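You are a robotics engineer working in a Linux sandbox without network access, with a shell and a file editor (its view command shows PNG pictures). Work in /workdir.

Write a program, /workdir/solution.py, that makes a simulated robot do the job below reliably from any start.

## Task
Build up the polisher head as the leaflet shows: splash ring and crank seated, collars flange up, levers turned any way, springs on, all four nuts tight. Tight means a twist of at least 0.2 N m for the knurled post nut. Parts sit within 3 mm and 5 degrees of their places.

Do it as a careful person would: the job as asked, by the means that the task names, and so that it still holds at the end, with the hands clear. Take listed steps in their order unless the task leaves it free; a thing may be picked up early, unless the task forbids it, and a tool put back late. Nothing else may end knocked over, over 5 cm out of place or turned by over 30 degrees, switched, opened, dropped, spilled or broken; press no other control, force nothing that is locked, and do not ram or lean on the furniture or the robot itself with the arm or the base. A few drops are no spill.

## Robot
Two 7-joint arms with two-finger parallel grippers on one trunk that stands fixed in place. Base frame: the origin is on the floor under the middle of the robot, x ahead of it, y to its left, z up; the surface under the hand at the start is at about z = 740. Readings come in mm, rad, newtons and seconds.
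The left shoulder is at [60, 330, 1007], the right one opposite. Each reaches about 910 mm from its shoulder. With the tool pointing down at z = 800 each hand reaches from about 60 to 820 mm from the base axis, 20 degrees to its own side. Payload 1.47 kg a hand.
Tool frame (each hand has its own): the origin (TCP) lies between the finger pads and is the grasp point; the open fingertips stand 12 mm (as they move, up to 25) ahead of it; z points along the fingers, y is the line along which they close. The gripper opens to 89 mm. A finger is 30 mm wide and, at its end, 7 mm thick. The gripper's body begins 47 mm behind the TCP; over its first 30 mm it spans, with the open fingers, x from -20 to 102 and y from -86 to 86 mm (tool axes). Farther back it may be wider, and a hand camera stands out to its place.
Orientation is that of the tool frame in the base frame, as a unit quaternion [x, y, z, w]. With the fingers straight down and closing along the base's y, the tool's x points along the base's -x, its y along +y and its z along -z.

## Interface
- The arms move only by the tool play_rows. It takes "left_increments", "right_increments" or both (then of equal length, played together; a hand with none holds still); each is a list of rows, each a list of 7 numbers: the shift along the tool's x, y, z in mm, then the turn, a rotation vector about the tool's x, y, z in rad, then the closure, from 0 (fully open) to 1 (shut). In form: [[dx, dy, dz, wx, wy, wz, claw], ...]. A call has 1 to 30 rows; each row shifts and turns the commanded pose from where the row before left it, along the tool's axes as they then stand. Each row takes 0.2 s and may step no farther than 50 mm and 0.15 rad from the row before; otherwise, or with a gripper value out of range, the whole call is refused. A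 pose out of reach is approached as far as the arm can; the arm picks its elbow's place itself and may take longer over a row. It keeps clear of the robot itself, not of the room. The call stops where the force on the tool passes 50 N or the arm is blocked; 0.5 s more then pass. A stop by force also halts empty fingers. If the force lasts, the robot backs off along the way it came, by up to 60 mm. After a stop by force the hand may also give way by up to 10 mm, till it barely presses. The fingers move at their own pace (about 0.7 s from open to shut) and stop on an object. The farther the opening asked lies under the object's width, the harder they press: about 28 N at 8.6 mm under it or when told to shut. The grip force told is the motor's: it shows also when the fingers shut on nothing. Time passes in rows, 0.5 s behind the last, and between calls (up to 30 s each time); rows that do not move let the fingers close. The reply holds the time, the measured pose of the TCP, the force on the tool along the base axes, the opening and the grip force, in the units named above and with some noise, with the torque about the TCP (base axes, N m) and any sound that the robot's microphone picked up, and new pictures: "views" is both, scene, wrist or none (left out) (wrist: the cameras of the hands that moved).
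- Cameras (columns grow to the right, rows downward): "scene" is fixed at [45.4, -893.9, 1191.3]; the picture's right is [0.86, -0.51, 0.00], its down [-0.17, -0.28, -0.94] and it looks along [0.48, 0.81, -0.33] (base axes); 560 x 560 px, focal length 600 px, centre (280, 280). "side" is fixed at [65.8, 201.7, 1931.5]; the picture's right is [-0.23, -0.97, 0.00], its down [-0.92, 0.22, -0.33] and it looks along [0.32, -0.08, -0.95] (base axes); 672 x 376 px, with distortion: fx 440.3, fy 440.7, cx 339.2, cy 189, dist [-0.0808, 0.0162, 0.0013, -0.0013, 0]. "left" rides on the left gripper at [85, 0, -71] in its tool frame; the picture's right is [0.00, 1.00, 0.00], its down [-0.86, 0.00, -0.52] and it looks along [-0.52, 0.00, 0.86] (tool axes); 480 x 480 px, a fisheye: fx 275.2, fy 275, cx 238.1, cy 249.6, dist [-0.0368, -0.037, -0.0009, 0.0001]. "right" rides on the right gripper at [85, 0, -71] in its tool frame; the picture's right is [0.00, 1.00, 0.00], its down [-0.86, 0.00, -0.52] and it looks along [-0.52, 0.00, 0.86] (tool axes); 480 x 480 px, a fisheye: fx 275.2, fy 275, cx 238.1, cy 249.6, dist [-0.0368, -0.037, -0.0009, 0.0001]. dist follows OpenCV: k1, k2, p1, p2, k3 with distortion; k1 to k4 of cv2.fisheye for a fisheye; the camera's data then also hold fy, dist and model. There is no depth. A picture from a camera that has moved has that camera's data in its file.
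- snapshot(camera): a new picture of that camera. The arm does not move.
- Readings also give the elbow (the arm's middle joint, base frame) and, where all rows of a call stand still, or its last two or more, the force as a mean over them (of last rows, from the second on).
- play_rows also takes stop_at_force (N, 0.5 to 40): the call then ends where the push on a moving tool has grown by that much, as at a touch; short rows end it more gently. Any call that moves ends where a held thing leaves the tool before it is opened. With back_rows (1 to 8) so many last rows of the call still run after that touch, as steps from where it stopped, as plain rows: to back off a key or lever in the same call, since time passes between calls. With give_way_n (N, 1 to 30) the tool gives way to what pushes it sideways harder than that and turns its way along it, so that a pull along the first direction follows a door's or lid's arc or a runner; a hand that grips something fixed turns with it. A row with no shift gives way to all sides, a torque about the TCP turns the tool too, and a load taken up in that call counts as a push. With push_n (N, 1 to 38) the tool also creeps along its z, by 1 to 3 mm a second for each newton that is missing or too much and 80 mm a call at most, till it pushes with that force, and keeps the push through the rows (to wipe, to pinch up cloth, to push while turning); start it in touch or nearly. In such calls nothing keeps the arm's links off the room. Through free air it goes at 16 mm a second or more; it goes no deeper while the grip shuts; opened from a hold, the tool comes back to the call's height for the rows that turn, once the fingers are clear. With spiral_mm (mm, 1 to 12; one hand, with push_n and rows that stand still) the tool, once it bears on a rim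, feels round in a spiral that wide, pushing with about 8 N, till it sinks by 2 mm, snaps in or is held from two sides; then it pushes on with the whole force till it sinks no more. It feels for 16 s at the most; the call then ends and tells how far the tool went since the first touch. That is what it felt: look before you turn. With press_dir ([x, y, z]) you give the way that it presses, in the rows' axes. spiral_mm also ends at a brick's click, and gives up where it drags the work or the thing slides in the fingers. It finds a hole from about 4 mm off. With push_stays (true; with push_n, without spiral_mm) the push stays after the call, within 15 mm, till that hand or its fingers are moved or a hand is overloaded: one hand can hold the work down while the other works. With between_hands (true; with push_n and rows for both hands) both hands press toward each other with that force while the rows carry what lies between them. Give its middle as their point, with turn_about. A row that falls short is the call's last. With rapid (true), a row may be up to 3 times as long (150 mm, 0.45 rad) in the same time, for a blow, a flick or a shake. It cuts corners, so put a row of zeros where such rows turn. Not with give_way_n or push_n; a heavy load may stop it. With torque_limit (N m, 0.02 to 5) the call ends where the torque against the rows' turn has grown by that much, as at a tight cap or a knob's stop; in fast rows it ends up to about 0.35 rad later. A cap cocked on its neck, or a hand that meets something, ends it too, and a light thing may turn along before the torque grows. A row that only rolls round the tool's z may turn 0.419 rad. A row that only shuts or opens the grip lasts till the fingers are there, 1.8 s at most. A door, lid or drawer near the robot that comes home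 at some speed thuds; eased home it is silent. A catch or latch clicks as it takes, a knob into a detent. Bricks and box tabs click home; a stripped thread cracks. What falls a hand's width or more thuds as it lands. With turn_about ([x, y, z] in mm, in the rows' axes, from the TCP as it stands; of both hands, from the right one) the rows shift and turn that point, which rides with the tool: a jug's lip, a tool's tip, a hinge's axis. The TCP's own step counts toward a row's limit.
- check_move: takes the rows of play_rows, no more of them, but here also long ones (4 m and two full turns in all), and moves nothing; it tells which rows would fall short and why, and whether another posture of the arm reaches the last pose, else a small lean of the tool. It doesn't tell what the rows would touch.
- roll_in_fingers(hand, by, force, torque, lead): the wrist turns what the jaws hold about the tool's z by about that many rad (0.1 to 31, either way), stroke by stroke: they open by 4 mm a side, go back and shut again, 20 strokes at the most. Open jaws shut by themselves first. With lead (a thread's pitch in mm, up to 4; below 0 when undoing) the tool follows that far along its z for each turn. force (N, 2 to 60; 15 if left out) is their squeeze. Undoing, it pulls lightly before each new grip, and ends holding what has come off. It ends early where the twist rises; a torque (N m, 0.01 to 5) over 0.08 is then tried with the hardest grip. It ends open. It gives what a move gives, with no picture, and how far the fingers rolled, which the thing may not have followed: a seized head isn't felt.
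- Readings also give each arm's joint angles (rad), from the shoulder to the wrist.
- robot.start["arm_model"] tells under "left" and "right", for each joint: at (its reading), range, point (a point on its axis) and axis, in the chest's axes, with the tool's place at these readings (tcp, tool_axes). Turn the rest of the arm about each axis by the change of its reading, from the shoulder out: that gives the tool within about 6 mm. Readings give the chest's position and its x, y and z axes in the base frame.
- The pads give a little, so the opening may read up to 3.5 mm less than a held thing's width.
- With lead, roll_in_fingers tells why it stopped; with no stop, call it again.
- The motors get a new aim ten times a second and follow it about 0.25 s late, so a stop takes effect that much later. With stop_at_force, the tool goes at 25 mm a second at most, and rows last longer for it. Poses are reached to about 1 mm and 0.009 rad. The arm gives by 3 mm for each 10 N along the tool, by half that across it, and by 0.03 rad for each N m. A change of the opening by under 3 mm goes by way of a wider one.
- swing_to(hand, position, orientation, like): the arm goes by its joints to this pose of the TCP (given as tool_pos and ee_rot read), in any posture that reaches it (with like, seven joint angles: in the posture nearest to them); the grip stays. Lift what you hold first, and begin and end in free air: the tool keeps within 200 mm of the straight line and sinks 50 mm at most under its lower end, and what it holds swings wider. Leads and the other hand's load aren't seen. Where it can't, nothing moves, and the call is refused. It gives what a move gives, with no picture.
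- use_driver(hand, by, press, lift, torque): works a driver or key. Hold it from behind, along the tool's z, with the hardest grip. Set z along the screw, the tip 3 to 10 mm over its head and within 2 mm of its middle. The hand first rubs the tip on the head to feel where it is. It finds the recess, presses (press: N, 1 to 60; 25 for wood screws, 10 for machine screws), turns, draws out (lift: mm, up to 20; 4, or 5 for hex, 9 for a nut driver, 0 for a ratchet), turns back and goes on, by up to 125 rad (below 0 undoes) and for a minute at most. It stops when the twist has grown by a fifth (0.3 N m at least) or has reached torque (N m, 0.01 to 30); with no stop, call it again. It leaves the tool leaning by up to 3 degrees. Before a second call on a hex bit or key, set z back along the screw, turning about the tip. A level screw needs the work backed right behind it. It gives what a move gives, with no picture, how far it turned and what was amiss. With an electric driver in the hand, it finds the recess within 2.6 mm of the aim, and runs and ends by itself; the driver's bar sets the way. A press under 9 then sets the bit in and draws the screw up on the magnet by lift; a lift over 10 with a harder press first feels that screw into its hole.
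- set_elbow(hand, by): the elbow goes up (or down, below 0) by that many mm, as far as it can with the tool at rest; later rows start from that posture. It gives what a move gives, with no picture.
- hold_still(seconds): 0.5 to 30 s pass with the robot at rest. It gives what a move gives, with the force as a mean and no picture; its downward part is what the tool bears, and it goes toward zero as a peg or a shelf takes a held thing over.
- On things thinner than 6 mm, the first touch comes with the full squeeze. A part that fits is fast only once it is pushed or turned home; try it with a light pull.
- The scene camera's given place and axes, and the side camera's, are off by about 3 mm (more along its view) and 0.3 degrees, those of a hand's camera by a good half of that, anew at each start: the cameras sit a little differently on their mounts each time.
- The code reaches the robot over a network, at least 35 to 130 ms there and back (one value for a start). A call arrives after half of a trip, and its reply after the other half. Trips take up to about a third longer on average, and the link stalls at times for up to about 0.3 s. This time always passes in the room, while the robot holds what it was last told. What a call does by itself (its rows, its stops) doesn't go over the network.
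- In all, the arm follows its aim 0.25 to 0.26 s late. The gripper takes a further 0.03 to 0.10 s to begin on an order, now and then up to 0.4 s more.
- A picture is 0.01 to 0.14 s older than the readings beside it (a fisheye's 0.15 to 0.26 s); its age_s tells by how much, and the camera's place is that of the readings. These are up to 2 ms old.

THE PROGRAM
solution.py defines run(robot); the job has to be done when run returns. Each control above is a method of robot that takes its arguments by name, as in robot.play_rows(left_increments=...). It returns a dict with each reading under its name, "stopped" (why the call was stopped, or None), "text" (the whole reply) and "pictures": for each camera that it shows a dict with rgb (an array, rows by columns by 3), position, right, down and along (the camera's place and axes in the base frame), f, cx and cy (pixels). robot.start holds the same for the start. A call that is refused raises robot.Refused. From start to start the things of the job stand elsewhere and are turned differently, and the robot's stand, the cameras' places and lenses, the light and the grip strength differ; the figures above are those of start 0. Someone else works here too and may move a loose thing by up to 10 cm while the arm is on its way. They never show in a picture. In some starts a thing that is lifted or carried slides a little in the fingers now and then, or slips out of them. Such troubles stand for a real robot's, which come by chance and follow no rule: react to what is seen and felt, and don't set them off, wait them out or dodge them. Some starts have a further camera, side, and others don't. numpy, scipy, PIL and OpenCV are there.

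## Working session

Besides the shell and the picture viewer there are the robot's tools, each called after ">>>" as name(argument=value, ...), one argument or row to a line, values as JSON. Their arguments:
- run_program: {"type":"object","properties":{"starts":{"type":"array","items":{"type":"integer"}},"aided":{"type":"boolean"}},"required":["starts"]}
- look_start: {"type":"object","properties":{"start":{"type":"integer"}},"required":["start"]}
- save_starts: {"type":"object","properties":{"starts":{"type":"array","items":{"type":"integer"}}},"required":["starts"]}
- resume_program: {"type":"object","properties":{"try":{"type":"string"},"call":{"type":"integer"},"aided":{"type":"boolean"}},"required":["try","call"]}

Start 0 reads:
clock: 0.0
left_tool_pos: [375.4, 271.0, 1106.9]
left_ee_rot: [-0.001, 1.0, 0.0, 0.001]
left_wrist_force: [0.3, 0.3, -0.8]
left_wrist_torque: [0.01, -0.01, 0.02]
left_finger_gap: 88.7
left_finger_force: 0.1
left_joint angles: [1.475, -0.895, -0.738, 2.077, -0.567, 1.773, -2.311]
left_elbow: [77.8, 536.7, 1222.1]
right_tool_pos: [504.3, -75.8, 1083.8]
right_ee_rot: [0.0, 1.0, 0.0, 0.0]
right_wrist_force: [0.4, 0.0, 0.7]
right_wrist_torque: [0.04, -0.01, 0.0]
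right_finger_gap: 88.6
right_finger_force: 0.0
right_joint angles: [0.333, 0.122, 0.204, 1.562, -0.024, 1.459, -2.602]
right_elbow: [140.8, -293.5, 1294.8]
chest position: [-0.1, 0.0, 1007.0]
chest axes: [[1.0, -0.0002, 0.0], [0.0002, 1.0, 0.0], [0.0, 0.0, 1.0]]
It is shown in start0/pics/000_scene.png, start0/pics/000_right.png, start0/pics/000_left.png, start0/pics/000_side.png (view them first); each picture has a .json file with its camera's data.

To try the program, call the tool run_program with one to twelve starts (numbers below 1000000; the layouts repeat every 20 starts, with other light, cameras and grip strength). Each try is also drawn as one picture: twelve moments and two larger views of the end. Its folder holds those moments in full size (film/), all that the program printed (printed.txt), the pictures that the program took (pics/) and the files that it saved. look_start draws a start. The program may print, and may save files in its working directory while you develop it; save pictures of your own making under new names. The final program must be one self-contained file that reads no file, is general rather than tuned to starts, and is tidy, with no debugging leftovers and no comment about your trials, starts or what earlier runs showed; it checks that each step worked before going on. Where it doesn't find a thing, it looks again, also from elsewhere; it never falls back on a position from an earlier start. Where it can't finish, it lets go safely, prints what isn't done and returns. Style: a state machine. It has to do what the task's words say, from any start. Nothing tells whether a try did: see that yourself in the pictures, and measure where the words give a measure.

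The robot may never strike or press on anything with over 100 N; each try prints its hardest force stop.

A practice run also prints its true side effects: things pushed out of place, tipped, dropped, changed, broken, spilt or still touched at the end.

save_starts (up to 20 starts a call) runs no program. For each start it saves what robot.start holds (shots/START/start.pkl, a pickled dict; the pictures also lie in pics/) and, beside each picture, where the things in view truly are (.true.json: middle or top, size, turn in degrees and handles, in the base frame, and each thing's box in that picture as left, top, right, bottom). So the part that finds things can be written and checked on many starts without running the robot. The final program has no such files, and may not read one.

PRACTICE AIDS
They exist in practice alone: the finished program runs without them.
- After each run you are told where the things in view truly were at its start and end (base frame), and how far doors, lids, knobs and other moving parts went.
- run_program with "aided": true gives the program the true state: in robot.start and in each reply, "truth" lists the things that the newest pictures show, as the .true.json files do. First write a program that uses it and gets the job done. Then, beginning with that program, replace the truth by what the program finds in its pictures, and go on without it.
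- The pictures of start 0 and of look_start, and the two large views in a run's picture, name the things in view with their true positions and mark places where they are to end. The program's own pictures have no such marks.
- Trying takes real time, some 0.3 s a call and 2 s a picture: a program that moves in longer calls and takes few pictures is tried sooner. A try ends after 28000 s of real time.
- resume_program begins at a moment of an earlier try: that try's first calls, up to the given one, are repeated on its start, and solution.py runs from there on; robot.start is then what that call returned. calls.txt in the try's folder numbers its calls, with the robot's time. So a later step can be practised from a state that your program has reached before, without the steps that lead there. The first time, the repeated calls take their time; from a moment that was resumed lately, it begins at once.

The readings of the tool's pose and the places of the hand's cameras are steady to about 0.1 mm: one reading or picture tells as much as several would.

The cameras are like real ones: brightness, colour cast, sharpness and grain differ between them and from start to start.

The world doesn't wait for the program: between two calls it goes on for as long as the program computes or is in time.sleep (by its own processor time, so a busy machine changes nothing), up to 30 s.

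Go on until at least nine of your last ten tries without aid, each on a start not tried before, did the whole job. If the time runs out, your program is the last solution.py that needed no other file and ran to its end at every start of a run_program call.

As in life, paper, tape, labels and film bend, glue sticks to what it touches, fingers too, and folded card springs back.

```bash
cd /workdir; ls -laR . | head -60; nproc; free -g; python3 -c "import cv2, scipy, numpy; print(cv2.__version__, scipy.__version__, numpy.__version__)"; for f in start0/pics/*.json; do echo $f; cat $f; echo; done
```

```text
.:
total 16
drwxr-xr-x  4 agent agent 4096 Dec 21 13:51 .
drwxr-xr-x 22 root  root  4096 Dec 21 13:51 ..
drwxr-xr-x  2 agent agent 4096 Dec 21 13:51 pics
drwxr-xr-x  3 agent agent 4096 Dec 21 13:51 start0

./pics:
total 8
drwxr-xr-x 2 agent agent 4096 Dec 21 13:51 .
drwxr-xr-x 4 agent agent 4096 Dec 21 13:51 ..

./start0:
total 12
drwxr-xr-x 3 agent agent 4096 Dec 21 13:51 .
drwxr-xr-x 4 agent agent 4096 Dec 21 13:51 ..
drwxr-xr-x 2 agent agent 4096 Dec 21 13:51 pics

./start0/pics:
total 1392
drwxr-xr-x 2 agent agent   4096 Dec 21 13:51 .
drwxr-xr-x 3 agent agent   4096 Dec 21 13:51 ..
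-rw-r--r-- 1 agent agent    271 Jan  1  1970 000_left.json
-rw-r--r-- 1 agent agent 316356 Jan  1  1970 000_left.png
-rw-r--r-- 1 agent agent    271 Jan  1  1970 000_right.json
-rw-r--r-- 1 agent agent 301547 Jan  1  1970 000_right.png
-rw-r--r-- 1 agent agent    195 Jan  1  1970 000_scene.json
-rw-r--r-- 1 agent agent 428656 Jan  1  1970 000_scene.png
-rw-r--r-- 1 agent agent    275 Jan  1  1970 000_side.json
-rw-r--r-- 1 agent agent 346982 Jan  1  1970 000_side.png
2
               total        used        free      shared  buff/cache   available
Mem:               3           0           3           0           0           3
Swap:              0           0           0
4.12.0 1.16.1 2.3.5
start0/pics/000_left.json
{"position": [290.1, 270.8, 1176.7], "right": [-0.0035, 1.0, -0.0003], "down": [0.8546, 0.0032, 0.5191], "along": [0.5191, 0.0016, -0.8546], "f": 275.2, "cx": 238.1, "cy": 249.6, "fy": 275.0, "dist": [-0.0368, -0.037, -0.0009, 0.0001], "model": "fisheye", "age_s": 0.223}
start0/pics/000_right.json
{"position": [419.8, -75.9, 1154.5], "right": [-0.0014, 1.0, -0.0003], "down": [0.8552, 0.0014, 0.5184], "along": [0.5184, 0.0004, -0.8552], "f": 275.2, "cx": 238.1, "cy": 249.6, "fy": 275.0, "dist": [-0.0368, -0.037, -0.0009, 0.0001], "model": "fisheye", "age_s": 0.188}
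start0/pics/000_scene.json
{"position": [45.4, -893.9, 1191.3], "right": [0.859, -0.5119, 0.0], "down": [-0.1692, -0.2839, -0.9438], "along": [0.4831, 0.8108, -0.3305], "f": 600.0, "cx": 280.0, "cy": 280.0, "age_s": 0.029}
start0/pics/000_side.json
{"position": [65.8, 201.7, 1931.5], "right": [-0.2329, -0.9725, 0.0], "down": [-0.9191, 0.2202, -0.3269], "along": [0.3179, -0.0761, -0.9451], "f": 440.3, "cx": 339.2, "cy": 189.0, "fy": 440.7, "dist": [-0.0808, 0.0162, 0.0013, -0.0013, 0], "model": "radial", "age_s": 0.039}
```

View /workdir/start0/pics/000_scene.png

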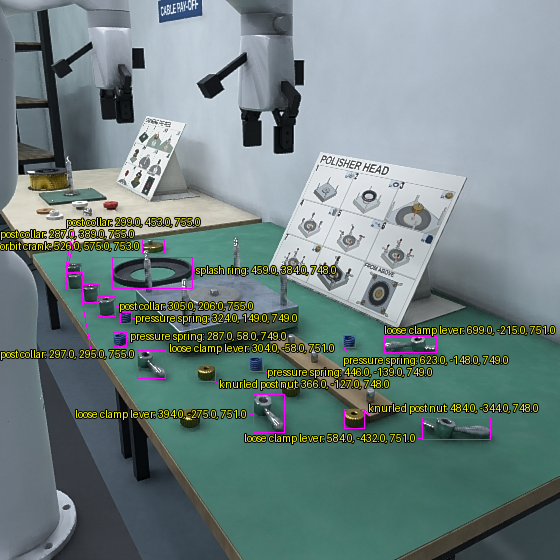

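View /workdir/start0/pics/000_right.png

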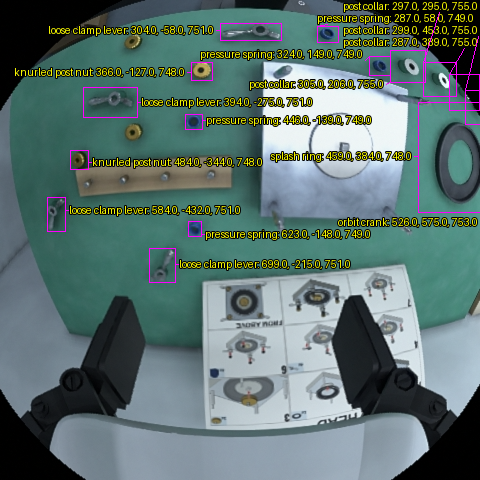

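View /workdir/start0/pics/000_left.png

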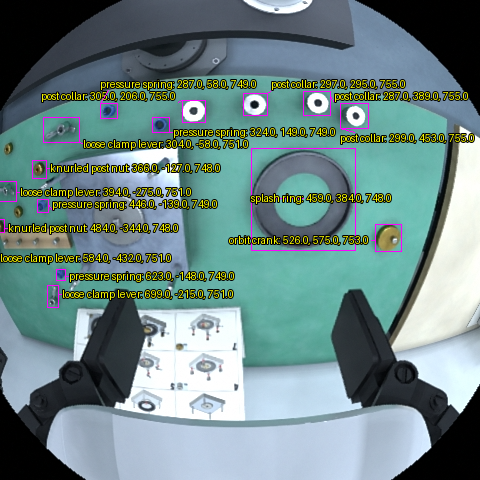

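View /workdir/start0/pics/000_side.png

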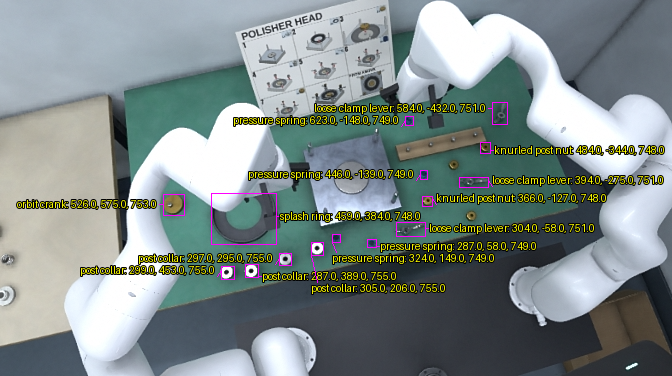

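>>> save_starts(
  starts=[0,1,2,3,4,5,6,7,8,9,10,11,12,13,14,15,16,17,18,19],
)

```text
shots/0: start.pkl, pics/000_scene.true.json, pics/000_right.true.json, pics/000_left.true.json, pics/000_side.true.json
shots/1: start.pkl, pics/000_scene.true.json, pics/000_right.true.json, pics/000_left.true.json, pics/000_side.true.json
shots/2: start.pkl, pics/000_scene.true.json, pics/000_right.true.json, pics/000_left.true.json, pics/000_side.true.json
shots/3: start.pkl, pics/000_scene.true.json, pics/000_right.true.json, pics/000_left.true.json, pics/000_side.true.json
shots/4: start.pkl, pics/000_scene.true.json, pics/000_right.true.json, pics/000_left.true.json, pics/000_side.true.json
shots/5: start.pkl, pics/000_scene.true.json, pics/000_right.true.json, pics/000_left.true.json, pics/000_side.true.json
shots/6: start.pkl, pics/000_scene.true.json, pics/000_right.true.json, pics/000_left.true.json, pics/000_side.true.json
shots/7: start.pkl, pics/000_scene.true.json, pics/000_right.true.json, pics/000_left.true.json, pics/000_side.true.json
shots/8: start.pkl, pics/000_scene.true.json, pics/000_right.true.json, pics/000_left.true.json, pics/000_side.true.json
shots/9: start.pkl, pics/000_scene.true.json, pics/000_right.true.json, pics/000_left.true.json, pics/000_side.true.json
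shots/10: start.pkl, pics/000_scene.true.json, pics/000_right.true.json, pics/000_left.true.json, pics/000_side.true.json
shots/11: start.pkl, pics/000_scene.true.json, pics/000_right.true.json, pics/000_left.true.json, pics/000_side.true.json
shots/12: start.pkl, pics/000_scene.true.json, pics/000_right.true.json, pics/000_left.true.json, pics/000_side.true.json
shots/13: start.pkl, pics/000_scene.true.json, pics/000_right.true.json, pics/000_left.true.json, pics/000_side.true.json
shots/14: start.pkl, pics/000_scene.true.json, pics/000_right.true.json, pics/000_left.true.json, pics/000_side.true.json
shots/15: start.pkl, pics/000_scene.true.json, pics/000_right.true.json, pics/000_left.true.json, pics/000_side.true.json
shots/16: start.pkl, pics/000_scene.true.json, pics/000_right.true.json, pics/000_left.true.json, pics/000_side.true.json
shots/17: start.pkl, pics/000_scene.true.json, pics/000_right.true.json, pics/000_left.true.json, pics/000_side.true.json
shots/18: start.pkl, pics/000_scene.true.json, pics/000_right.true.json, pics/000_left.true.json, pics/000_side.true.json
shots/19: start.pkl, pics/000_scene.true.json, pics/000_right.true.json, pics/000_left.true.json, pics/000_side.true.json
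```

```bash
cd /workdir; ls -R shots | head -40; cat shots/0/pics/*right*.true.json
```

```text
shots:
0
1
10
11
12
13
14
15
16
17
18
19
2
3
4
5
6
7
8
9

shots/0:
pics
start.pkl

shots/0/pics:
000_left.json
000_left.png
000_left.true.json
000_right.json
000_right.png
000_right.true.json
000_scene.json
000_scene.png
000_scene.true.json
000_side.json
000_side.png
000_side.true.json

{"time_s": 0.0, "things": [{"name": "splash ring", "centre": [459.0, 384.0, 748.0], "size": [180.0, 180.0, 16.0], "yaw": 77.0, "tilt": 0, "foot_top_z": [740.0, 756.0], "box": [418, 102, 493, 212]}, {"name": "orbit crank", "centre": [526.0, 575.0, 753.0], "size": [56.0, 56.0, 27.0], "yaw": 32.0, "tilt": 0, "foot_top_z": [740.0, 767.0], "box": [485, 188, 500, 216]}, {"name": "post collar", "centre": [287.0, 389.0, 755.0], "size": [33.0, 31.0, 30.0], "yaw": -12.0, "tilt": 0, "foot_top_z": [740.0, 770.0], "box": [449, 74, 479, 110]}, {"name": "loose clamp lever", "centre": [699.0, -215.0, 751.0], "size": [86.0, 30.0, 24.0], "yaw": 150.0, "tilt": 13, "foot_top_z": [729.0, 772.0], "box": [149, 248, 175, 282]}, {"name": "pressure spring", "centre": [324.0, 149.0, 749.0], "size": [21.0, 20.0, 18.0], "yaw": 165.0, "tilt": 0, "foot_top_z": [740.0, 758.0], "box": [369, 56, 390, 75]}, {"name": "post collar", "centre": [305.0, 206.0, 755.0], "size": [33.0, 31.0, 30.0], "yaw": -178.0, "tilt": 0, "foot_top_z": [740.0, 770.0], "box": [390, 50, 425, 82]}, {"name": "loose clamp lever", "centre": [304.0, -58.0, 751.0], "size": [86.0, 30.0, 24.0], "yaw": -82.0, "tilt": 13, "foot_top_z": [729.0, 772.0], "box": [220, 23, 281, 40]}, {"name": "pressure spring", "centre": [287.0, 58.0, 749.0], "size": [21.0, 20.0, 18.0], "yaw": -119.0, "tilt": 0, "foot_top_z": [740.0, 758.0], "box": [317, 26, 338, 42]}, {"name": "post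 collar", "centre": [299.0, 453.0, 755.0], "size": [33.0, 31.0, 30.0], "yaw": 6.0, "tilt": 0, "foot_top_z": [740.0, 770.0], "box": [465, 90, 491, 124]}, {"name": "loose clamp lever", "centre": [394.0, -275.0, 751.0], "size": [86.0, 30.0, 24.0], "yaw": -95.0, "tilt": 13, "foot_top_z": [729.0, 772.0], "box": [83, 87, 137, 117]}, {"name": "pressure spring", "centre": [623.0, -148.0, 749.0], "size": [21.0, 20.0, 18.0], "yaw": 5.0, "tilt": 0, "foot_top_z": [740.0, 758.0], "box": [188, 221, 201, 236]}, {"name": "post collar", "centre": [297.0, 295.0, 755.0], "size": [33.0, 31.0, 30.0], "yaw": -155.0, "tilt": 0, "foot_top_z": [740.0, 770.0], "box": [423, 62, 456, 96]}, {"name": "loose clamp lever", "centre": [584.0, -432.0, 751.0], "size": [86.0, 30.0, 24.0], "yaw": -35.0, "tilt": 13, "foot_top_z": [729.0, 772.0], "box": [47, 197, 65, 231]}, {"name": "pressure spring", "centre": [446.0, -139.0, 749.0], "size": [21.0, 20.0, 18.0], "yaw": 173.0, "tilt": 0, "foot_top_z": [740.0, 758.0], "box": [185, 114, 202, 129]}, {"name": "knurled post nut", "centre": [366.0, -127.0, 748.0], "size": [27.0, 27.0, 16.0], "yaw": 147.0, "tilt": 0, "foot_top_z": [740.0, 756.0], "box": [191, 62, 212, 80]}, {"name": "knurled post nut", "centre": [484.0, -344.0, 748.0], "size": [27.0, 27.0, 16.0], "yaw": -100.0, "tilt": 0, "foot_top_z": [740.0, 756.0], "box": [70, 150, 88, 169]}]}
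```

```bash
cd /workdir; cat > /tmp/a.py <<'E'
import json,glob,pickle
for s in range(20):
    seen={}
    for f in sorted(glob.glob(f'shots/{s}/pics/*.true.json')):
        d=json.load(open(f))
        for t in d['things']:
            seen[(t['name'],tuple(t['centre']))]=t
    print('start',s)
    for k in sorted(seen):
        t=seen[k]
        if s<3: print('  ',{a:b for a,b in t.items() if a!='box'})
    import collections
    print(collections.Counter((k[0],tuple(seen[k]['size']),seen[k]['tilt'],tuple(seen[k]['foot_top_z'])) for k in seen))
d=pickle.load(open('shots/0/start.pkl','rb'))
for k,v in d.items():
    if k!='pictures': print(k,v)
print({k:(v if k!='rgb' else v.shape) for k,v in d['pictures']['left'].items()})
E
python3 /tmp/a.py
```

```text
start 0
   {'name': 'knurled post nut', 'centre': [366.0, -127.0, 748.0], 'size': [27.0, 27.0, 16.0], 'yaw': 147.0, 'tilt': 0, 'foot_top_z': [740.0, 756.0]}
   {'name': 'knurled post nut', 'centre': [484.0, -344.0, 748.0], 'size': [27.0, 27.0, 16.0], 'yaw': -100.0, 'tilt': 0, 'foot_top_z': [740.0, 756.0]}
   {'name': 'loose clamp lever', 'centre': [304.0, -58.0, 751.0], 'size': [86.0, 30.0, 24.0], 'yaw': -82.0, 'tilt': 13, 'foot_top_z': [729.0, 772.0]}
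   {'name': 'loose clamp lever', 'centre': [394.0, -275.0, 751.0], 'size': [86.0, 30.0, 24.0], 'yaw': -95.0, 'tilt': 13, 'foot_top_z': [729.0, 772.0]}
   {'name': 'loose clamp lever', 'centre': [584.0, -432.0, 751.0], 'size': [86.0, 30.0, 24.0], 'yaw': -35.0, 'tilt': 13, 'foot_top_z': [729.0, 772.0]}
   {'name': 'loose clamp lever', 'centre': [699.0, -215.0, 751.0], 'size': [86.0, 30.0, 24.0], 'yaw': 150.0, 'tilt': 13, 'foot_top_z': [729.0, 772.0]}
   {'name': 'orbit crank', 'centre': [526.0, 575.0, 753.0], 'size': [56.0, 56.0, 27.0], 'yaw': 32.0, 'tilt': 0, 'foot_top_z': [740.0, 767.0]}
   {'name': 'post collar', 'centre': [287.0, 389.0, 755.0], 'size': [33.0, 31.0, 30.0], 'yaw': -12.0, 'tilt': 0, 'foot_top_z': [740.0, 770.0]}
   {'name': 'post collar', 'centre': [297.0, 295.0, 755.0], 'size': [33.0, 31.0, 30.0], 'yaw': -155.0, 'tilt': 0, 'foot_top_z': [740.0, 770.0]}
   {'name': 'post collar', 'centre': [299.0, 453.0, 755.0], 'size': [33.0, 31.0, 30.0], 'yaw': 6.0, 'tilt': 0, 'foot_top_z': [740.0, 770.0]}
   {'name': 'post collar', 'centre': [305.0, 206.0, 755.0], 'size': [33.0, 31.0, 30.0], 'yaw': -178.0, 'tilt': 0, 'foot_top_z': [740.0, 770.0]}
   {'name': 'pressure spring', 'centre': [287.0, 58.0, 749.0], 'size': [21.0, 20.0, 18.0], 'yaw': -119.0, 'tilt': 0, 'foot_top_z': [740.0, 758.0]}
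   {'name': 'pressure spring', 'centre': [324.0, 149.0, 749.0], 'size': [21.0, 20.0, 18.0], 'yaw': 165.0, 'tilt': 0, 'foot_top_z': [740.0, 758.0]}
   {'name': 'pressure spring', 'centre': [446.0, -139.0, 749.0], 'size': [21.0, 20.0, 18.0], 'yaw': 173.0, 'tilt': 0, 'foot_top_z': [740.0, 758.0]}
   {'name': 'pressure spring', 'centre': [623.0, -148.0, 749.0], 'size': [21.0, 20.0, 18.0], 'yaw': 5.0, 'tilt': 0, 'foot_top_z': [740.0, 758.0]}
   {'name': 'splash ring', 'centre': [459.0, 384.0, 748.0], 'size': [180.0, 180.0, 16.0], 'yaw': 77.0, 'tilt': 0, 'foot_top_z': [740.0, 756.0]}
Counter({('post collar', (33.0, 31.0, 30.0), 0, (740.0, 770.0)): 4, ('loose clamp lever', (86.0, 30.0, 24.0), 13, (729.0, 772.0)): 4, ('pressure spring', (21.0, 20.0, 18.0), 0, (740.0, 758.0)): 4, ('knurled post nut', (27.0, 27.0, 16.0), 0, (740.0, 756.0)): 2, ('splash ring', (180.0, 180.0, 16.0), 0, (740.0, 756.0)): 1, ('orbit crank', (56.0, 56.0, 27.0), 0, (740.0, 767.0)): 1})
start 1
   {'name': 'knurled post nut', 'centre': [368.0, 90.0, 748.0], 'size': [27.0, 27.0, 16.0], 'yaw': -79.0, 'tilt': 0, 'foot_top_z': [740.0, 756.0]}
   {'name': 'knurled post nut', 'centre': [375.0, -411.0, 748.0], 'size': [27.0, 27.0, 16.0], 'yaw': 61.0, 'tilt': 0, 'foot_top_z': [740.0, 756.0]}
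   {'name': 'loose clamp lever', 'centre': [352.0, -36.0, 751.0], 'size': [86.0, 30.0, 24.0], 'yaw': -81.0, 'tilt': 13, 'foot_top_z': [729.0, 772.0]}
   {'name': 'loose clamp lever', 'centre': [486.0, -414.0, 751.0], 'size': [86.0, 30.0, 24.0], 'yaw': 21.0, 'tilt': 13, 'foot_top_z': [729.0, 772.0]}
   {'name': 'loose clamp lever', 'centre': [498.0, -311.0, 751.0], 'size': [86.0, 30.0, 24.0], 'yaw': 155.0, 'tilt': 13, 'foot_top_z': [729.0, 772.0]}
   {'name': 'loose clamp lever', 'centre': [691.0, -248.0, 751.0], 'size': [86.0, 30.0, 24.0], 'yaw': 25.0, 'tilt': 13, 'foot_top_z': [729.0, 772.0]}
   {'name': 'orbit crank', 'centre': [418.0, 444.0, 753.0], 'size': [56.0, 56.0, 27.0], 'yaw': 144.0, 'tilt': 0, 'foot_top_z': [740.0, 767.0]}
   {'name': 'post collar', 'centre': [372.0, 219.0, 755.0], 'size': [33.0, 31.0, 30.0], 'yaw': -5.0, 'tilt': 0, 'foot_top_z': [740.0, 770.0]}
   {'name': 'post collar', 'centre': [402.0, 341.0, 755.0], 'size': [33.0, 31.0, 30.0], 'yaw': -157.0, 'tilt': 0, 'foot_top_z': [740.0, 770.0]}
   {'name': 'post collar', 'centre': [464.0, 267.0, 755.0], 'size': [33.0, 31.0, 30.0], 'yaw': -85.0, 'tilt': 0, 'foot_top_z': [740.0, 770.0]}
   {'name': 'post collar', 'centre': [597.0, 475.0, 755.0], 'size': [33.0, 31.0, 30.0], 'yaw': 34.0, 'tilt': 0, 'foot_top_z': [740.0, 770.0]}
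   {'name': 'pressure spring', 'centre': [354.0, -117.0, 749.0], 'size': [21.0, 20.0, 18.0], 'yaw': 60.0, 'tilt': 0, 'foot_top_z': [740.0, 758.0]}
   {'name': 'pressure spring', 'centre': [369.0, -219.0, 749.0], 'size': [21.0, 20.0, 18.0], 'yaw': 88.0, 'tilt': 0, 'foot_top_z': [740.0, 758.0]}
   {'name': 'pressure spring', 'centre': [453.0, -235.0, 749.0], 'size': [21.0, 20.0, 18.0], 'yaw': -108.0, 'tilt': 0, 'foot_top_z': [740.0, 758.0]}
   {'name': 'pressure spring', 'centre': [681.0, -28.0, 749.0], 'size': [21.0, 20.0, 18.0], 'yaw': 16.0, 'tilt': 0, 'foot_top_z': [740.0, 758.0]}
   {'name': 'splash ring', 'centre': [590.0, 277.0, 748.0], 'size': [180.0, 180.0, 16.0], 'yaw': -92.0, 'tilt': 0, 'foot_top_z': [740.0, 756.0]}
Counter({('post collar', (33.0, 31.0, 30.0), 0, (740.0, 770.0)): 4, ('loose clamp lever', (86.0, 30.0, 24.0), 13, (729.0, 772.0)): 4, ('pressure spring', (21.0, 20.0, 18.0), 0, (740.0, 758.0)): 4, ('knurled post nut', (27.0, 27.0, 16.0), 0, (740.0, 756.0)): 2, ('splash ring', (180.0, 180.0, 16.0), 0, (740.0, 756.0)): 1, ('orbit crank', (56.0, 56.0, 27.0), 0, (740.0, 767.0)): 1})
start 2
   {'name': 'knurled post nut', 'centre': [388.0, -433.0, 748.0], 'size': [27.0, 27.0, 16.0], 'yaw': 115.0, 'tilt': 0, 'foot_top_z': [740.0, 756.0]}
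   {'name': 'knurled post nut', 'centre': [459.0, -307.0, 748.0], 'size': [27.0, 27.0, 16.0], 'yaw': -95.0, 'tilt': 0, 'foot_top_z': [740.0, 756.0]}
   {'name': 'loose clamp lever', 'centre': [544.0, -182.0, 764.0], 'size': [86.0, 30.0, 24.0], 'yaw': -2.0, 'tilt': 3, 'foot_top_z': [749.0, 778.0]}
   {'name': 'loose clamp lever', 'centre': [649.0, -41.0, 751.0], 'size': [86.0, 30.0, 24.0], 'yaw': -91.0, 'tilt': 13, 'foot_top_z': [729.0, 772.0]}
   {'name': 'loose clamp lever', 'centre': [673.0, -273.0, 751.0], 'size': [86.0, 30.0, 24.0], 'yaw': 160.0, 'tilt': 13, 'foot_top_z': [729.0, 772.0]}
   {'name': 'loose clamp lever', 'centre': [743.0, -369.0, 751.0], 'size': [86.0, 30.0, 24.0], 'yaw': -91.0, 'tilt': 13, 'foot_top_z': [729.0, 772.0]}
   {'name': 'orbit crank', 'centre': [356.0, 363.0, 753.0], 'size': [56.0, 56.0, 27.0], 'yaw': 39.0, 'tilt': 0, 'foot_top_z': [740.0, 767.0]}
   {'name': 'post collar', 'centre': [295.0, 137.0, 755.0], 'size': [33.0, 31.0, 30.0], 'yaw': 176.0, 'tilt': 0, 'foot_top_z': [740.0, 770.0]}
   {'name': 'post collar', 'centre': [357.0, 230.0, 755.0], 'size': [33.0, 31.0, 30.0], 'yaw': 59.0, 'tilt': 0, 'foot_top_z': [740.0, 770.0]}
   {'name': 'post collar', 'centre': [429.0, 541.0, 755.0], 'size': [33.0, 31.0, 30.0], 'yaw': -75.0, 'tilt': 0, 'foot_top_z': [740.0, 770.0]}
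   {'name': 'post collar', 'centre': [506.0, 575.0, 755.0], 'size': [33.0, 31.0, 30.0], 'yaw': 88.0, 'tilt': 0, 'foot_top_z': [740.0, 770.0]}
   {'name': 'pressure spring', 'centre': [286.0, -66.0, 749.0], 'size': [21.0, 20.0, 18.0], 'yaw': -16.0, 'tilt': 0, 'foot_top_z': [740.0, 758.0]}
   {'name': 'pressure spring', 'centre': [357.0, -89.0, 749.0], 'size': [21.0, 20.0, 18.0], 'yaw': -62.0, 'tilt': 0, 'foot_top_z': [740.0, 758.0]}
   {'name': 'pressure spring', 'centre': [445.0, -81.0, 749.0], 'size': [21.0, 20.0, 18.0], 'yaw': -78.0, 'tilt': 0, 'foot_top_z': [740.0, 758.0]}
   {'name': 'pressure spring', 'centre': [572.0, -92.0, 749.0], 'size': [21.0, 20.0, 18.0], 'yaw': 111.0, 'tilt': 0, 'foot_top_z': [740.0, 758.0]}
   {'name': 'splash ring', 'centre': [534.0, 347.0, 748.0], 'size': [180.0, 180.0, 16.0], 'yaw': 5.0, 'tilt': 0, 'foot_top_z': [740.0, 756.0]}
Counter({('post collar', (33.0, 31.0, 30.0), 0, (740.0, 770.0)): 4, ('pressure spring', (21.0, 20.0, 18.0), 0, (740.0, 758.0)): 4, ('loose clamp lever', (86.0, 30.0, 24.0), 13, (729.0, 772.0)): 3, ('knurled post nut', (27.0, 27.0, 16.0), 0, (740.0, 756.0)): 2, ('splash ring', (180.0, 180.0, 16.0), 0, (740.0, 756.0)): 1, ('orbit crank', (56.0, 56.0, 27.0), 0, (740.0, 767.0)): 1, ('loose clamp lever', (86.0, 30.0, 24.0), 3, (749.0, 778.0)): 1})
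start 3
Counter({('post collar', (33.0, 31.0, 30.0), 0, (740.0, 770.0)): 4, ('pressure spring', (21.0, 20.0, 18.0), 0, (740.0, 758.0)): 4, ('loose clamp lever', (86.0, 30.0, 24.0), 13, (729.0, 772.0)): 3, ('knurled post nut', (27.0, 27.0, 16.0), 0, (740.0, 756.0)): 2, ('splash ring', (180.0, 180.0, 16.0), 0, (740.0, 756.0)): 1, ('orbit crank', (56.0, 56.0, 27.0), 0, (740.0, 767.0)): 1, ('loose clamp lever', (86.0, 30.0, 24.0), 13, (741.0, 784.0)): 1})
start 4
Counter({('post collar', (33.0, 31.0, 30.0), 0, (740.0, 770.0)): 4, ('loose clamp lever', (86.0, 30.0, 24.0), 13, (729.0, 772.0)): 4, ('pressure spring', (21.0, 20.0, 18.0), 0, (740.0, 758.0)): 4, ('knurled post nut', (27.0, 27.0, 16.0), 0, (740.0, 756.0)): 2, ('splash ring', (180.0, 180.0, 16.0), 0, (740.0, 756.0)): 1, ('orbit crank', (56.0, 56.0, 27.0), 0, (740.0, 767.0)): 1})
start 5
Counter({('post collar', (33.0, 31.0, 30.0), 0, (740.0, 770.0)): 4, ('loose clamp lever', (86.0, 30.0, 24.0), 13, (729.0, 772.0)): 4, ('pressure spring', (21.0, 20.0, 18.0), 0, (740.0, 758.0)): 4, ('knurled post nut', (27.0, 27.0, 16.0), 0, (740.0, 756.0)): 2, ('splash ring', (180.0, 180.0, 16.0), 0, (740.0, 756.0)): 1, ('orbit crank', (56.0, 56.0, 27.0), 0, (740.0, 767.0)): 1})
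start 6
Counter({('post collar', (33.0, 31.0, 30.0), 0, (740.0, 770.0)): 4, ('pressure spring', (21.0, 20.0, 18.0), 0, (740.0, 758.0)): 4, ('loose clamp lever', (86.0, 30.0, 24.0), 13, (729.0, 772.0)): 3, ('knurled post nut', (27.0, 27.0, 16.0), 0, (740.0, 756.0)): 2, ('splash ring', (180.0, 180.0, 16.0), 0, (740.0, 756.0)): 1, ('orbit crank', (56.0, 56.0, 27.0), 0, (740.0, 767.0)): 1, ('loose clamp lever', (86.0, 30.0, 24.0), 3, (749.0, 778.0)): 1})
start 7
Counter({('post collar', (33.0, 31.0, 30.0), 0, (740.0, 770.0)): 4, ('pressure spring', (21.0, 20.0, 18.0), 0, (740.0, 758.0)): 4, ('loose clamp lever', (86.0, 30.0, 24.0), 13, (729.0, 772.0)): 3, ('knurled post nut', (27.0, 27.0, 16.0), 0, (740.0, 756.0)): 2, ('splash ring', (180.0, 180.0, 16.0), 0, (740.0, 756.0)): 1, ('orbit crank', (56.0, 56.0, 27.0), 0, (740.0, 767.0)): 1, ('loose clamp lever', (86.0, 30.0, 24.0), 22, (729.0, 785.0)): 1})
start 8
Counter({('post collar', (33.0, 31.0, 30.0), 0, (740.0, 770.0)): 4, ('loose clamp lever', (86.0, 30.0, 24.0), 13, (729.0, 772.0)): 4, ('pressure spring', (21.0, 20.0, 18.0), 0, (740.0, 758.0)): 4, ('knurled post nut', (27.0, 27.0, 16.0), 0, (740.0, 756.0)): 2, ('splash ring', (180.0, 180.0, 16.0), 0, (740.0, 756.0)): 1, ('orbit crank', (56.0, 56.0, 27.0), 0, (740.0, 767.0)): 1})
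start 9
Counter({('post collar', (33.0, 31.0, 30.0), 0, (740.0, 770.0)): 4, ('loose clamp lever', (86.0, 30.0, 24.0), 13, (729.0, 772.0)): 4, ('pressure spring', (21.0, 20.0, 18.0), 0, (740.0, 758.0)): 4, ('knurled post nut', (27.0, 27.0, 16.0), 0, (740.0, 756.0)): 2, ('splash ring', (180.0, 180.0, 16.0), 0, (740.0, 756.0)): 1, ('orbit crank', (56.0, 56.0, 27.0), 0, (740.0, 767.0)): 1})
start 10
Counter({('post collar', (33.0, 31.0, 30.0), 0, (740.0, 770.0)): 4, ('pressure spring', (21.0, 20.0, 18.0), 0, (740.0, 758.0)): 4, ('loose clamp lever', (86.0, 30.0, 24.0), 13, (729.0, 772.0)): 2, ('knurled post nut', (27.0, 27.0, 16.0), 0, (740.0, 756.0)): 2, ('splash ring', (180.0, 180.0, 16.0), 0, (740.0, 756.0)): 1, ('orbit crank', (56.0, 56.0, 27.0), 0, (740.0, 767.0)): 1, ('loose clamp lever', (86.0, 30.0, 24.0), 90, (736.0, 772.0)): 1, ('loose clamp lever', (86.0, 30.0, 24.0), 55, (739.0, 781.0)): 1})
start 11
Counter({('post collar', (33.0, 31.0, 30.0), 0, (740.0, 770.0)): 4, ('pressure spring', (21.0, 20.0, 18.0), 0, (740.0, 758.0)): 4, ('loose clamp lever', (86.0, 30.0, 24.0), 13, (729.0, 772.0)): 3, ('knurled post nut', (27.0, 27.0, 16.0), 0, (740.0, 756.0)): 2, ('splash ring', (180.0, 180.0, 16.0), 0, (740.0, 756.0)): 1, ('orbit crank', (56.0, 56.0, 27.0), 0, (740.0, 767.0)): 1, ('loose clamp lever', (86.0, 30.0, 24.0), 13, (741.0, 784.0)): 1})
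start 12
Counter({('post collar', (33.0, 31.0, 30.0), 0, (740.0, 770.0)): 4, ('pressure spring', (21.0, 20.0, 18.0), 0, (740.0, 758.0)): 4, ('loose clamp lever', (86.0, 30.0, 24.0), 13, (729.0, 772.0)): 3, ('knurled post nut', (27.0, 27.0, 16.0), 0, (740.0, 756.0)): 2, ('splash ring', (180.0, 180.0, 16.0), 0, (740.0, 756.0)): 1, ('orbit crank', (56.0, 56.0, 27.0), 0, (740.0, 767.0)): 1, ('loose clamp lever', (86.0, 30.0, 24.0), 90, (736.0, 772.0)): 1})
start 13
Counter({('post collar', (33.0, 31.0, 30.0), 0, (740.0, 770.0)): 4, ('pressure spring', (21.0, 20.0, 18.0), 0, (740.0, 758.0)): 4, ('loose clamp lever', (86.0, 30.0, 24.0), 13, (729.0, 772.0)): 2, ('knurled post nut', (27.0, 27.0, 16.0), 0, (740.0, 756.0)): 2, ('splash ring', (180.0, 180.0, 16.0), 0, (740.0, 756.0)): 1, ('orbit crank', (56.0, 56.0, 27.0), 0, (740.0, 767.0)): 1, ('loose clamp lever', (86.0, 30.0, 24.0), 26, (727.0, 780.0)): 1, ('loose clamp lever', (86.0, 30.0, 24.0), 13, (741.0, 784.0)): 1})
start 14
Counter({('post collar', (33.0, 31.0, 30.0), 0, (740.0, 770.0)): 4, ('loose clamp lever', (86.0, 30.0, 24.0), 13, (729.0, 772.0)): 4, ('pressure spring', (21.0, 20.0, 18.0), 0, (740.0, 758.0)): 4, ('knurled post nut', (27.0, 27.0, 16.0), 0, (740.0, 756.0)): 2, ('splash ring', (180.0, 180.0, 16.0), 0, (740.0, 756.0)): 1, ('orbit crank', (56.0, 56.0, 27.0), 0, (740.0, 767.0)): 1})
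start 15
Counter({('post collar', (33.0, 31.0, 30.0), 0, (740.0, 770.0)): 4, ('pressure spring', (21.0, 20.0, 18.0), 0, (740.0, 758.0)): 4, ('loose clamp lever', (86.0, 30.0, 24.0), 13, (729.0, 772.0)): 2, ('knurled post nut', (27.0, 27.0, 16.0), 0, (740.0, 756.0)): 2, ('splash ring', (180.0, 180.0, 16.0), 0, (740.0, 756.0)): 1, ('orbit crank', (56.0, 56.0, 27.0), 0, (740.0, 767.0)): 1, ('loose clamp lever', (86.0, 30.0, 24.0), 14, (740.0, 785.0)): 1, ('loose clamp lever', (86.0, 30.0, 24.0), 90, (736.0, 772.0)): 1})
start 16
Counter({('post collar', (33.0, 31.0, 30.0), 0, (740.0, 770.0)): 4, ('loose clamp lever', (86.0, 30.0, 24.0), 13, (729.0, 772.0)): 4, ('pressure spring', (21.0, 20.0, 18.0), 0, (740.0, 758.0)): 4, ('knurled post nut', (27.0, 27.0, 16.0), 0, (740.0, 756.0)): 2, ('splash ring', (180.0, 180.0, 16.0), 0, (740.0, 756.0)): 1, ('orbit crank', (56.0, 56.0, 27.0), 0, (740.0, 767.0)): 1})
start 17
Counter({('post collar', (33.0, 31.0, 30.0), 0, (740.0, 770.0)): 4, ('loose clamp lever', (86.0, 30.0, 24.0), 13, (729.0, 772.0)): 4, ('pressure spring', (21.0, 20.0, 18.0), 0, (740.0, 758.0)): 4, ('knurled post nut', (27.0, 27.0, 16.0), 0, (740.0, 756.0)): 2, ('splash ring', (180.0, 180.0, 16.0), 0, (740.0, 756.0)): 1, ('orbit crank', (56.0, 56.0, 27.0), 0, (740.0, 767.0)): 1})
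start 18
Counter({('post collar', (33.0, 31.0, 30.0), 0, (740.0, 770.0)): 4, ('pressure spring', (21.0, 20.0, 18.0), 0, (740.0, 758.0)): 4, ('loose clamp lever', (86.0, 30.0, 24.0), 13, (729.0, 772.0)): 2, ('knurled post nut', (27.0, 27.0, 16.0), 0, (740.0, 756.0)): 2, ('splash ring', (180.0, 180.0, 16.0), 0, (740.0, 756.0)): 1, ('orbit crank', (56.0, 56.0, 27.0), 0, (740.0, 767.0)): 1, ('loose clamp lever', (86.0, 30.0, 24.0), 3, (749.0, 778.0)): 1, ('loose clamp lever', (86.0, 30.0, 24.0), 3, (750.0, 778.0)): 1})
start 19
Counter({('post collar', (33.0, 31.0, 30.0), 0, (740.0, 770.0)): 4, ('loose clamp lever', (86.0, 30.0, 24.0), 13, (729.0, 772.0)): 4, ('pressure spring', (21.0, 20.0, 18.0), 0, (740.0, 758.0)): 4, ('knurled post nut', (27.0, 27.0, 16.0), 0, (740.0, 756.0)): 2, ('splash ring', (180.0, 180.0, 16.0), 0, (740.0, 756.0)): 1, ('orbit crank', (56.0, 56.0, 27.0), 0, (740.0, 767.0)): 1})
stopped None
text clock: 0.0
left_tool_pos: [375.4, 271.0, 1106.9]
left_ee_rot: [-0.001, 1.0, 0.0, 0.001]
left_wrist_force: [0.3, 0.3, -0.8]
left_wrist_torque: [0.01, -0.01, 0.02]
left_finger_gap: 88.7
left_finger_force: 0.1
left_joint angles: [1.475, -0.895, -0.738, 2.077, -0.567, 1.773, -2.311]
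left_elbow: [77.8, 536.7, 1222.1]
right_tool_pos: [504.3, -75.8, 1083.8]
right_ee_rot: [0.0, 1.0, 0.0, 0.0]
right_wrist_force: [0.4, 0.0, 0.7]
right_wrist_torque: [0.04, -0.01, 0.0]
right_finger_gap: 88.6
right_finger_force: 0.0
right_joint angles: [0.333, 0.122, 0.204, 1.562, -0.024, 1.459, -2.602]
right_elbow: [140.8, -293.5, 1294.8]
chest position: [-0.1, 0.0, 1007.0]
chest axes: [[1.0, -0.0002, 0.0], [0.0002, 1.0, 0.0], [0.0, 0.0, 1.0]]
clock 0.0
left_tool_pos [375.4, 271.0, 1106.9]
left_ee_rot [-0.001, 1.0, 0.0, 0.001]
left_wrist_force [0.3, 0.3, -0.8]
left_wrist_torque [0.01, -0.01, 0.02]
left_finger_gap 88.7
left_finger_force 0.1
left_joint angles [1.475, -0.895, -0.738, 2.077, -0.567, 1.773, -2.311]
left_elbow [77.8, 536.7, 1222.1]
right_tool_pos [504.3, -75.8, 1083.8]
right_ee_rot [0.0, 1.0, 0.0, 0.0]
right_wrist_force [0.4, 0.0, 0.7]
right_wrist_torque [0.04, -0.01, 0.0]
right_finger_gap 88.6
right_finger_force 0.0
right_joint angles [0.333, 0.122, 0.204, 1.562, -0.024, 1.459, -2.602]
right_elbow [140.8, -293.5, 1294.8]
chest position [-0.1, 0.0, 1007.0]
chest axes [[1.0, -0.0002, 0.0], [0.0002, 1.0, 0.0], [0.0, 0.0, 1.0]]
arm_model {'left': {'at': [1.47393, -0.89483, -0.73845, 2.07677, -0.56671, 1.77256, -2.31082], 'range': [[-3.05433, 3.05433], [-2.02458, 2.05949], [-3.05433, 3.05433], [-0.05236, 3.15905], [-3.05433, 3.05433], [-1.65806, 3.10669], [-3.05433, 3.05433]], 'point': [[60.0, 330.0, 0.0], [60.0, 330.0, 0.0], [37.9, 557.5, 183.3], [75.4, 536.7, 213.6], [323.8, 327.1, 346.6], [323.8, 327.1, 346.6], [375.3, 271.1, 249.7]], 'axis': [[0.0, 0.0, -1.0], [0.9953, 0.0967, 0.0], [0.0754, -0.7764, -0.6257], [0.6953, 0.4907, -0.5251], [-0.6617, 0.7222, -0.2013], [0.7372, 0.6757, 0.0009], [-0.0013, 0.0001, 1.0]], 'slides': [False, False, False, False, False, False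, False], 'tcp': [375.5, 271.1, 99.9], 'tool_axes': [[-1.0, -0.0019, -0.0013], [-0.0019, 1.0, -0.0001], [0.0013, -0.0001, -1.0]]}, 'right': {'at': [0.33266, 0.12182, 0.20403, 1.56242, -0.02513, 1.45979, -2.60316], 'range': [[-3.05433, 3.05433], [-2.02458, 2.05949], [-3.05433, 3.05433], [-0.05236, 3.15905], [-3.05433, 3.05433], [-1.65806, 3.10669], [-3.05433, 3.05433]], 'point': [[60.0, -330.0, 0.0], [60.0, -330.0, 0.0], [93.7, -318.4, 290.8], [138.4, -291.6, 284.6], [439.1, -114.5, 323.6], [439.1, -114.5, 323.6], [504.3, -75.5, 226.6]], 'axis': [[0.0, 0.0, 1.0], [-0.3266, 0.9452, 0.0], [0.1149, 0.0397, 0.9926], [-0.5099, 0.8599, 0.0246], [0.8534, 0.5093, -0.1107], [-0.5125, 0.8587, -0.0003], [0.0001, -0.0002, -1.0]], 'slides': [False, False, False, False, False, False, False], 'tcp': [504.4, -75.6, 76.8], 'tool_axes': [[-1.0, 0.0004, -0.0001], [0.0004, 1.0, -0.0002], [0.0001, -0.0002, -1.0]]}}
{'position': array([ 290.1,  270.8, 1176.7]), 'right': array([-3.5e-03,  1.0e+00, -3.0e-04]), 'down': array([0.8546, 0.0032, 0.5191]), 'along': array([ 0.5191,  0.0016, -0.8546]), 'f': 275.2, 'cx': 238.1, 'cy': 249.6, 'fy': 275.0, 'dist': array([-0.0368, -0.037 , -0.0009,  0.0001]), 'model': 'fisheye', 'age_s': 0.223, 'rgb': (480, 480, 3)}
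```

>>> look_start(
  start=1,
)

```text
clock: 0.0
left_tool_pos: [384.1, 76.6, 1100.3]
left_ee_rot: [0.0, 1.0, 0.0, 0.0]
left_wrist_force: [0.1, 0.3, -0.3]
left_wrist_torque: [-0.03, -0.03, 0.05]
left_finger_gap: 89.2
left_finger_force: 0.2
left_joint angles: [0.695, -0.222, -0.026, 1.894, -0.005, 1.47, -2.473]
left_elbow: [49.1, 336.0, 1305.7]
right_tool_pos: [416.6, -201.4, 1077.1]
right_ee_rot: [0.0, 1.0, 0.0, 0.0]
right_wrist_force: [0.3, -0.6, -0.4]
right_wrist_torque: [-0.01, 0.01, 0.0]
right_finger_gap: 88.7
right_finger_force: 0.1
right_joint angles: [1.403, -0.545, -0.799, 2.046, -0.382, 1.499, -2.431]
right_elbow: [75.8, -454.0, 1278.3]
chest position: [-0.1, -0.0, 1007.0]
chest axes: [[1.0, -0.0002, 0.0], [0.0002, 1.0, 0.0], [0.0, 0.0, 1.0]]
pictures: runs/002_start1/pics/000_scene.png, runs/002_start1/pics/000_right.png, runs/002_start1/pics/000_left.png, runs/002_start1/pics/000_side.png
```

```bash
cd /workdir; mkdir -p view; cat > /tmp/b.py <<'E'
import cv2,numpy as np,glob,os
for cam in ['right','left','scene']:
  for g in range(0,20,6):
    ims=[]
    for s in range(g,min(g+6,20)):
        im=cv2.imread(f'shots/{s}/pics/000_{cam}.png')
        cv2.putText(im,str(s),(5,25),0,0.9,(0,255,255),2)
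        ims.append(im)
    while len(ims)<6: ims.append(ims[0]*0)
    cv2.imwrite(f'view/m_{cam}_{g}.png',np.vstack([np.hstack(ims[:3]),np.hstack(ims[3:])]))
im=cv2.imread('shots/0/pics/000_scene.png')
cv2.imwrite('view/leaf.png',cv2.resize(im[140:330,260:480],None,fx=5,fy=5,interpolation=cv2.INTER_CUBIC))
cv2.imwrite('view/scene0.png',cv2.resize(im[220:460,40:500],None,fx=3,fy=3,interpolation=cv2.INTER_CUBIC))
print([ (s,os.path.exists(f'shots/{s}/pics/000_side.png')) for s in range(20)])
E
python3 /tmp/b.py
```

```text
[(0, True), (1, True), (2, True), (3, True), (4, True), (5, True), (6, True), (7, True), (8, True), (9, True), (10, True), (11, True), (12, True), (13, True), (14, True), (15, True), (16, True), (17, True), (18, True), (19, True)]
```

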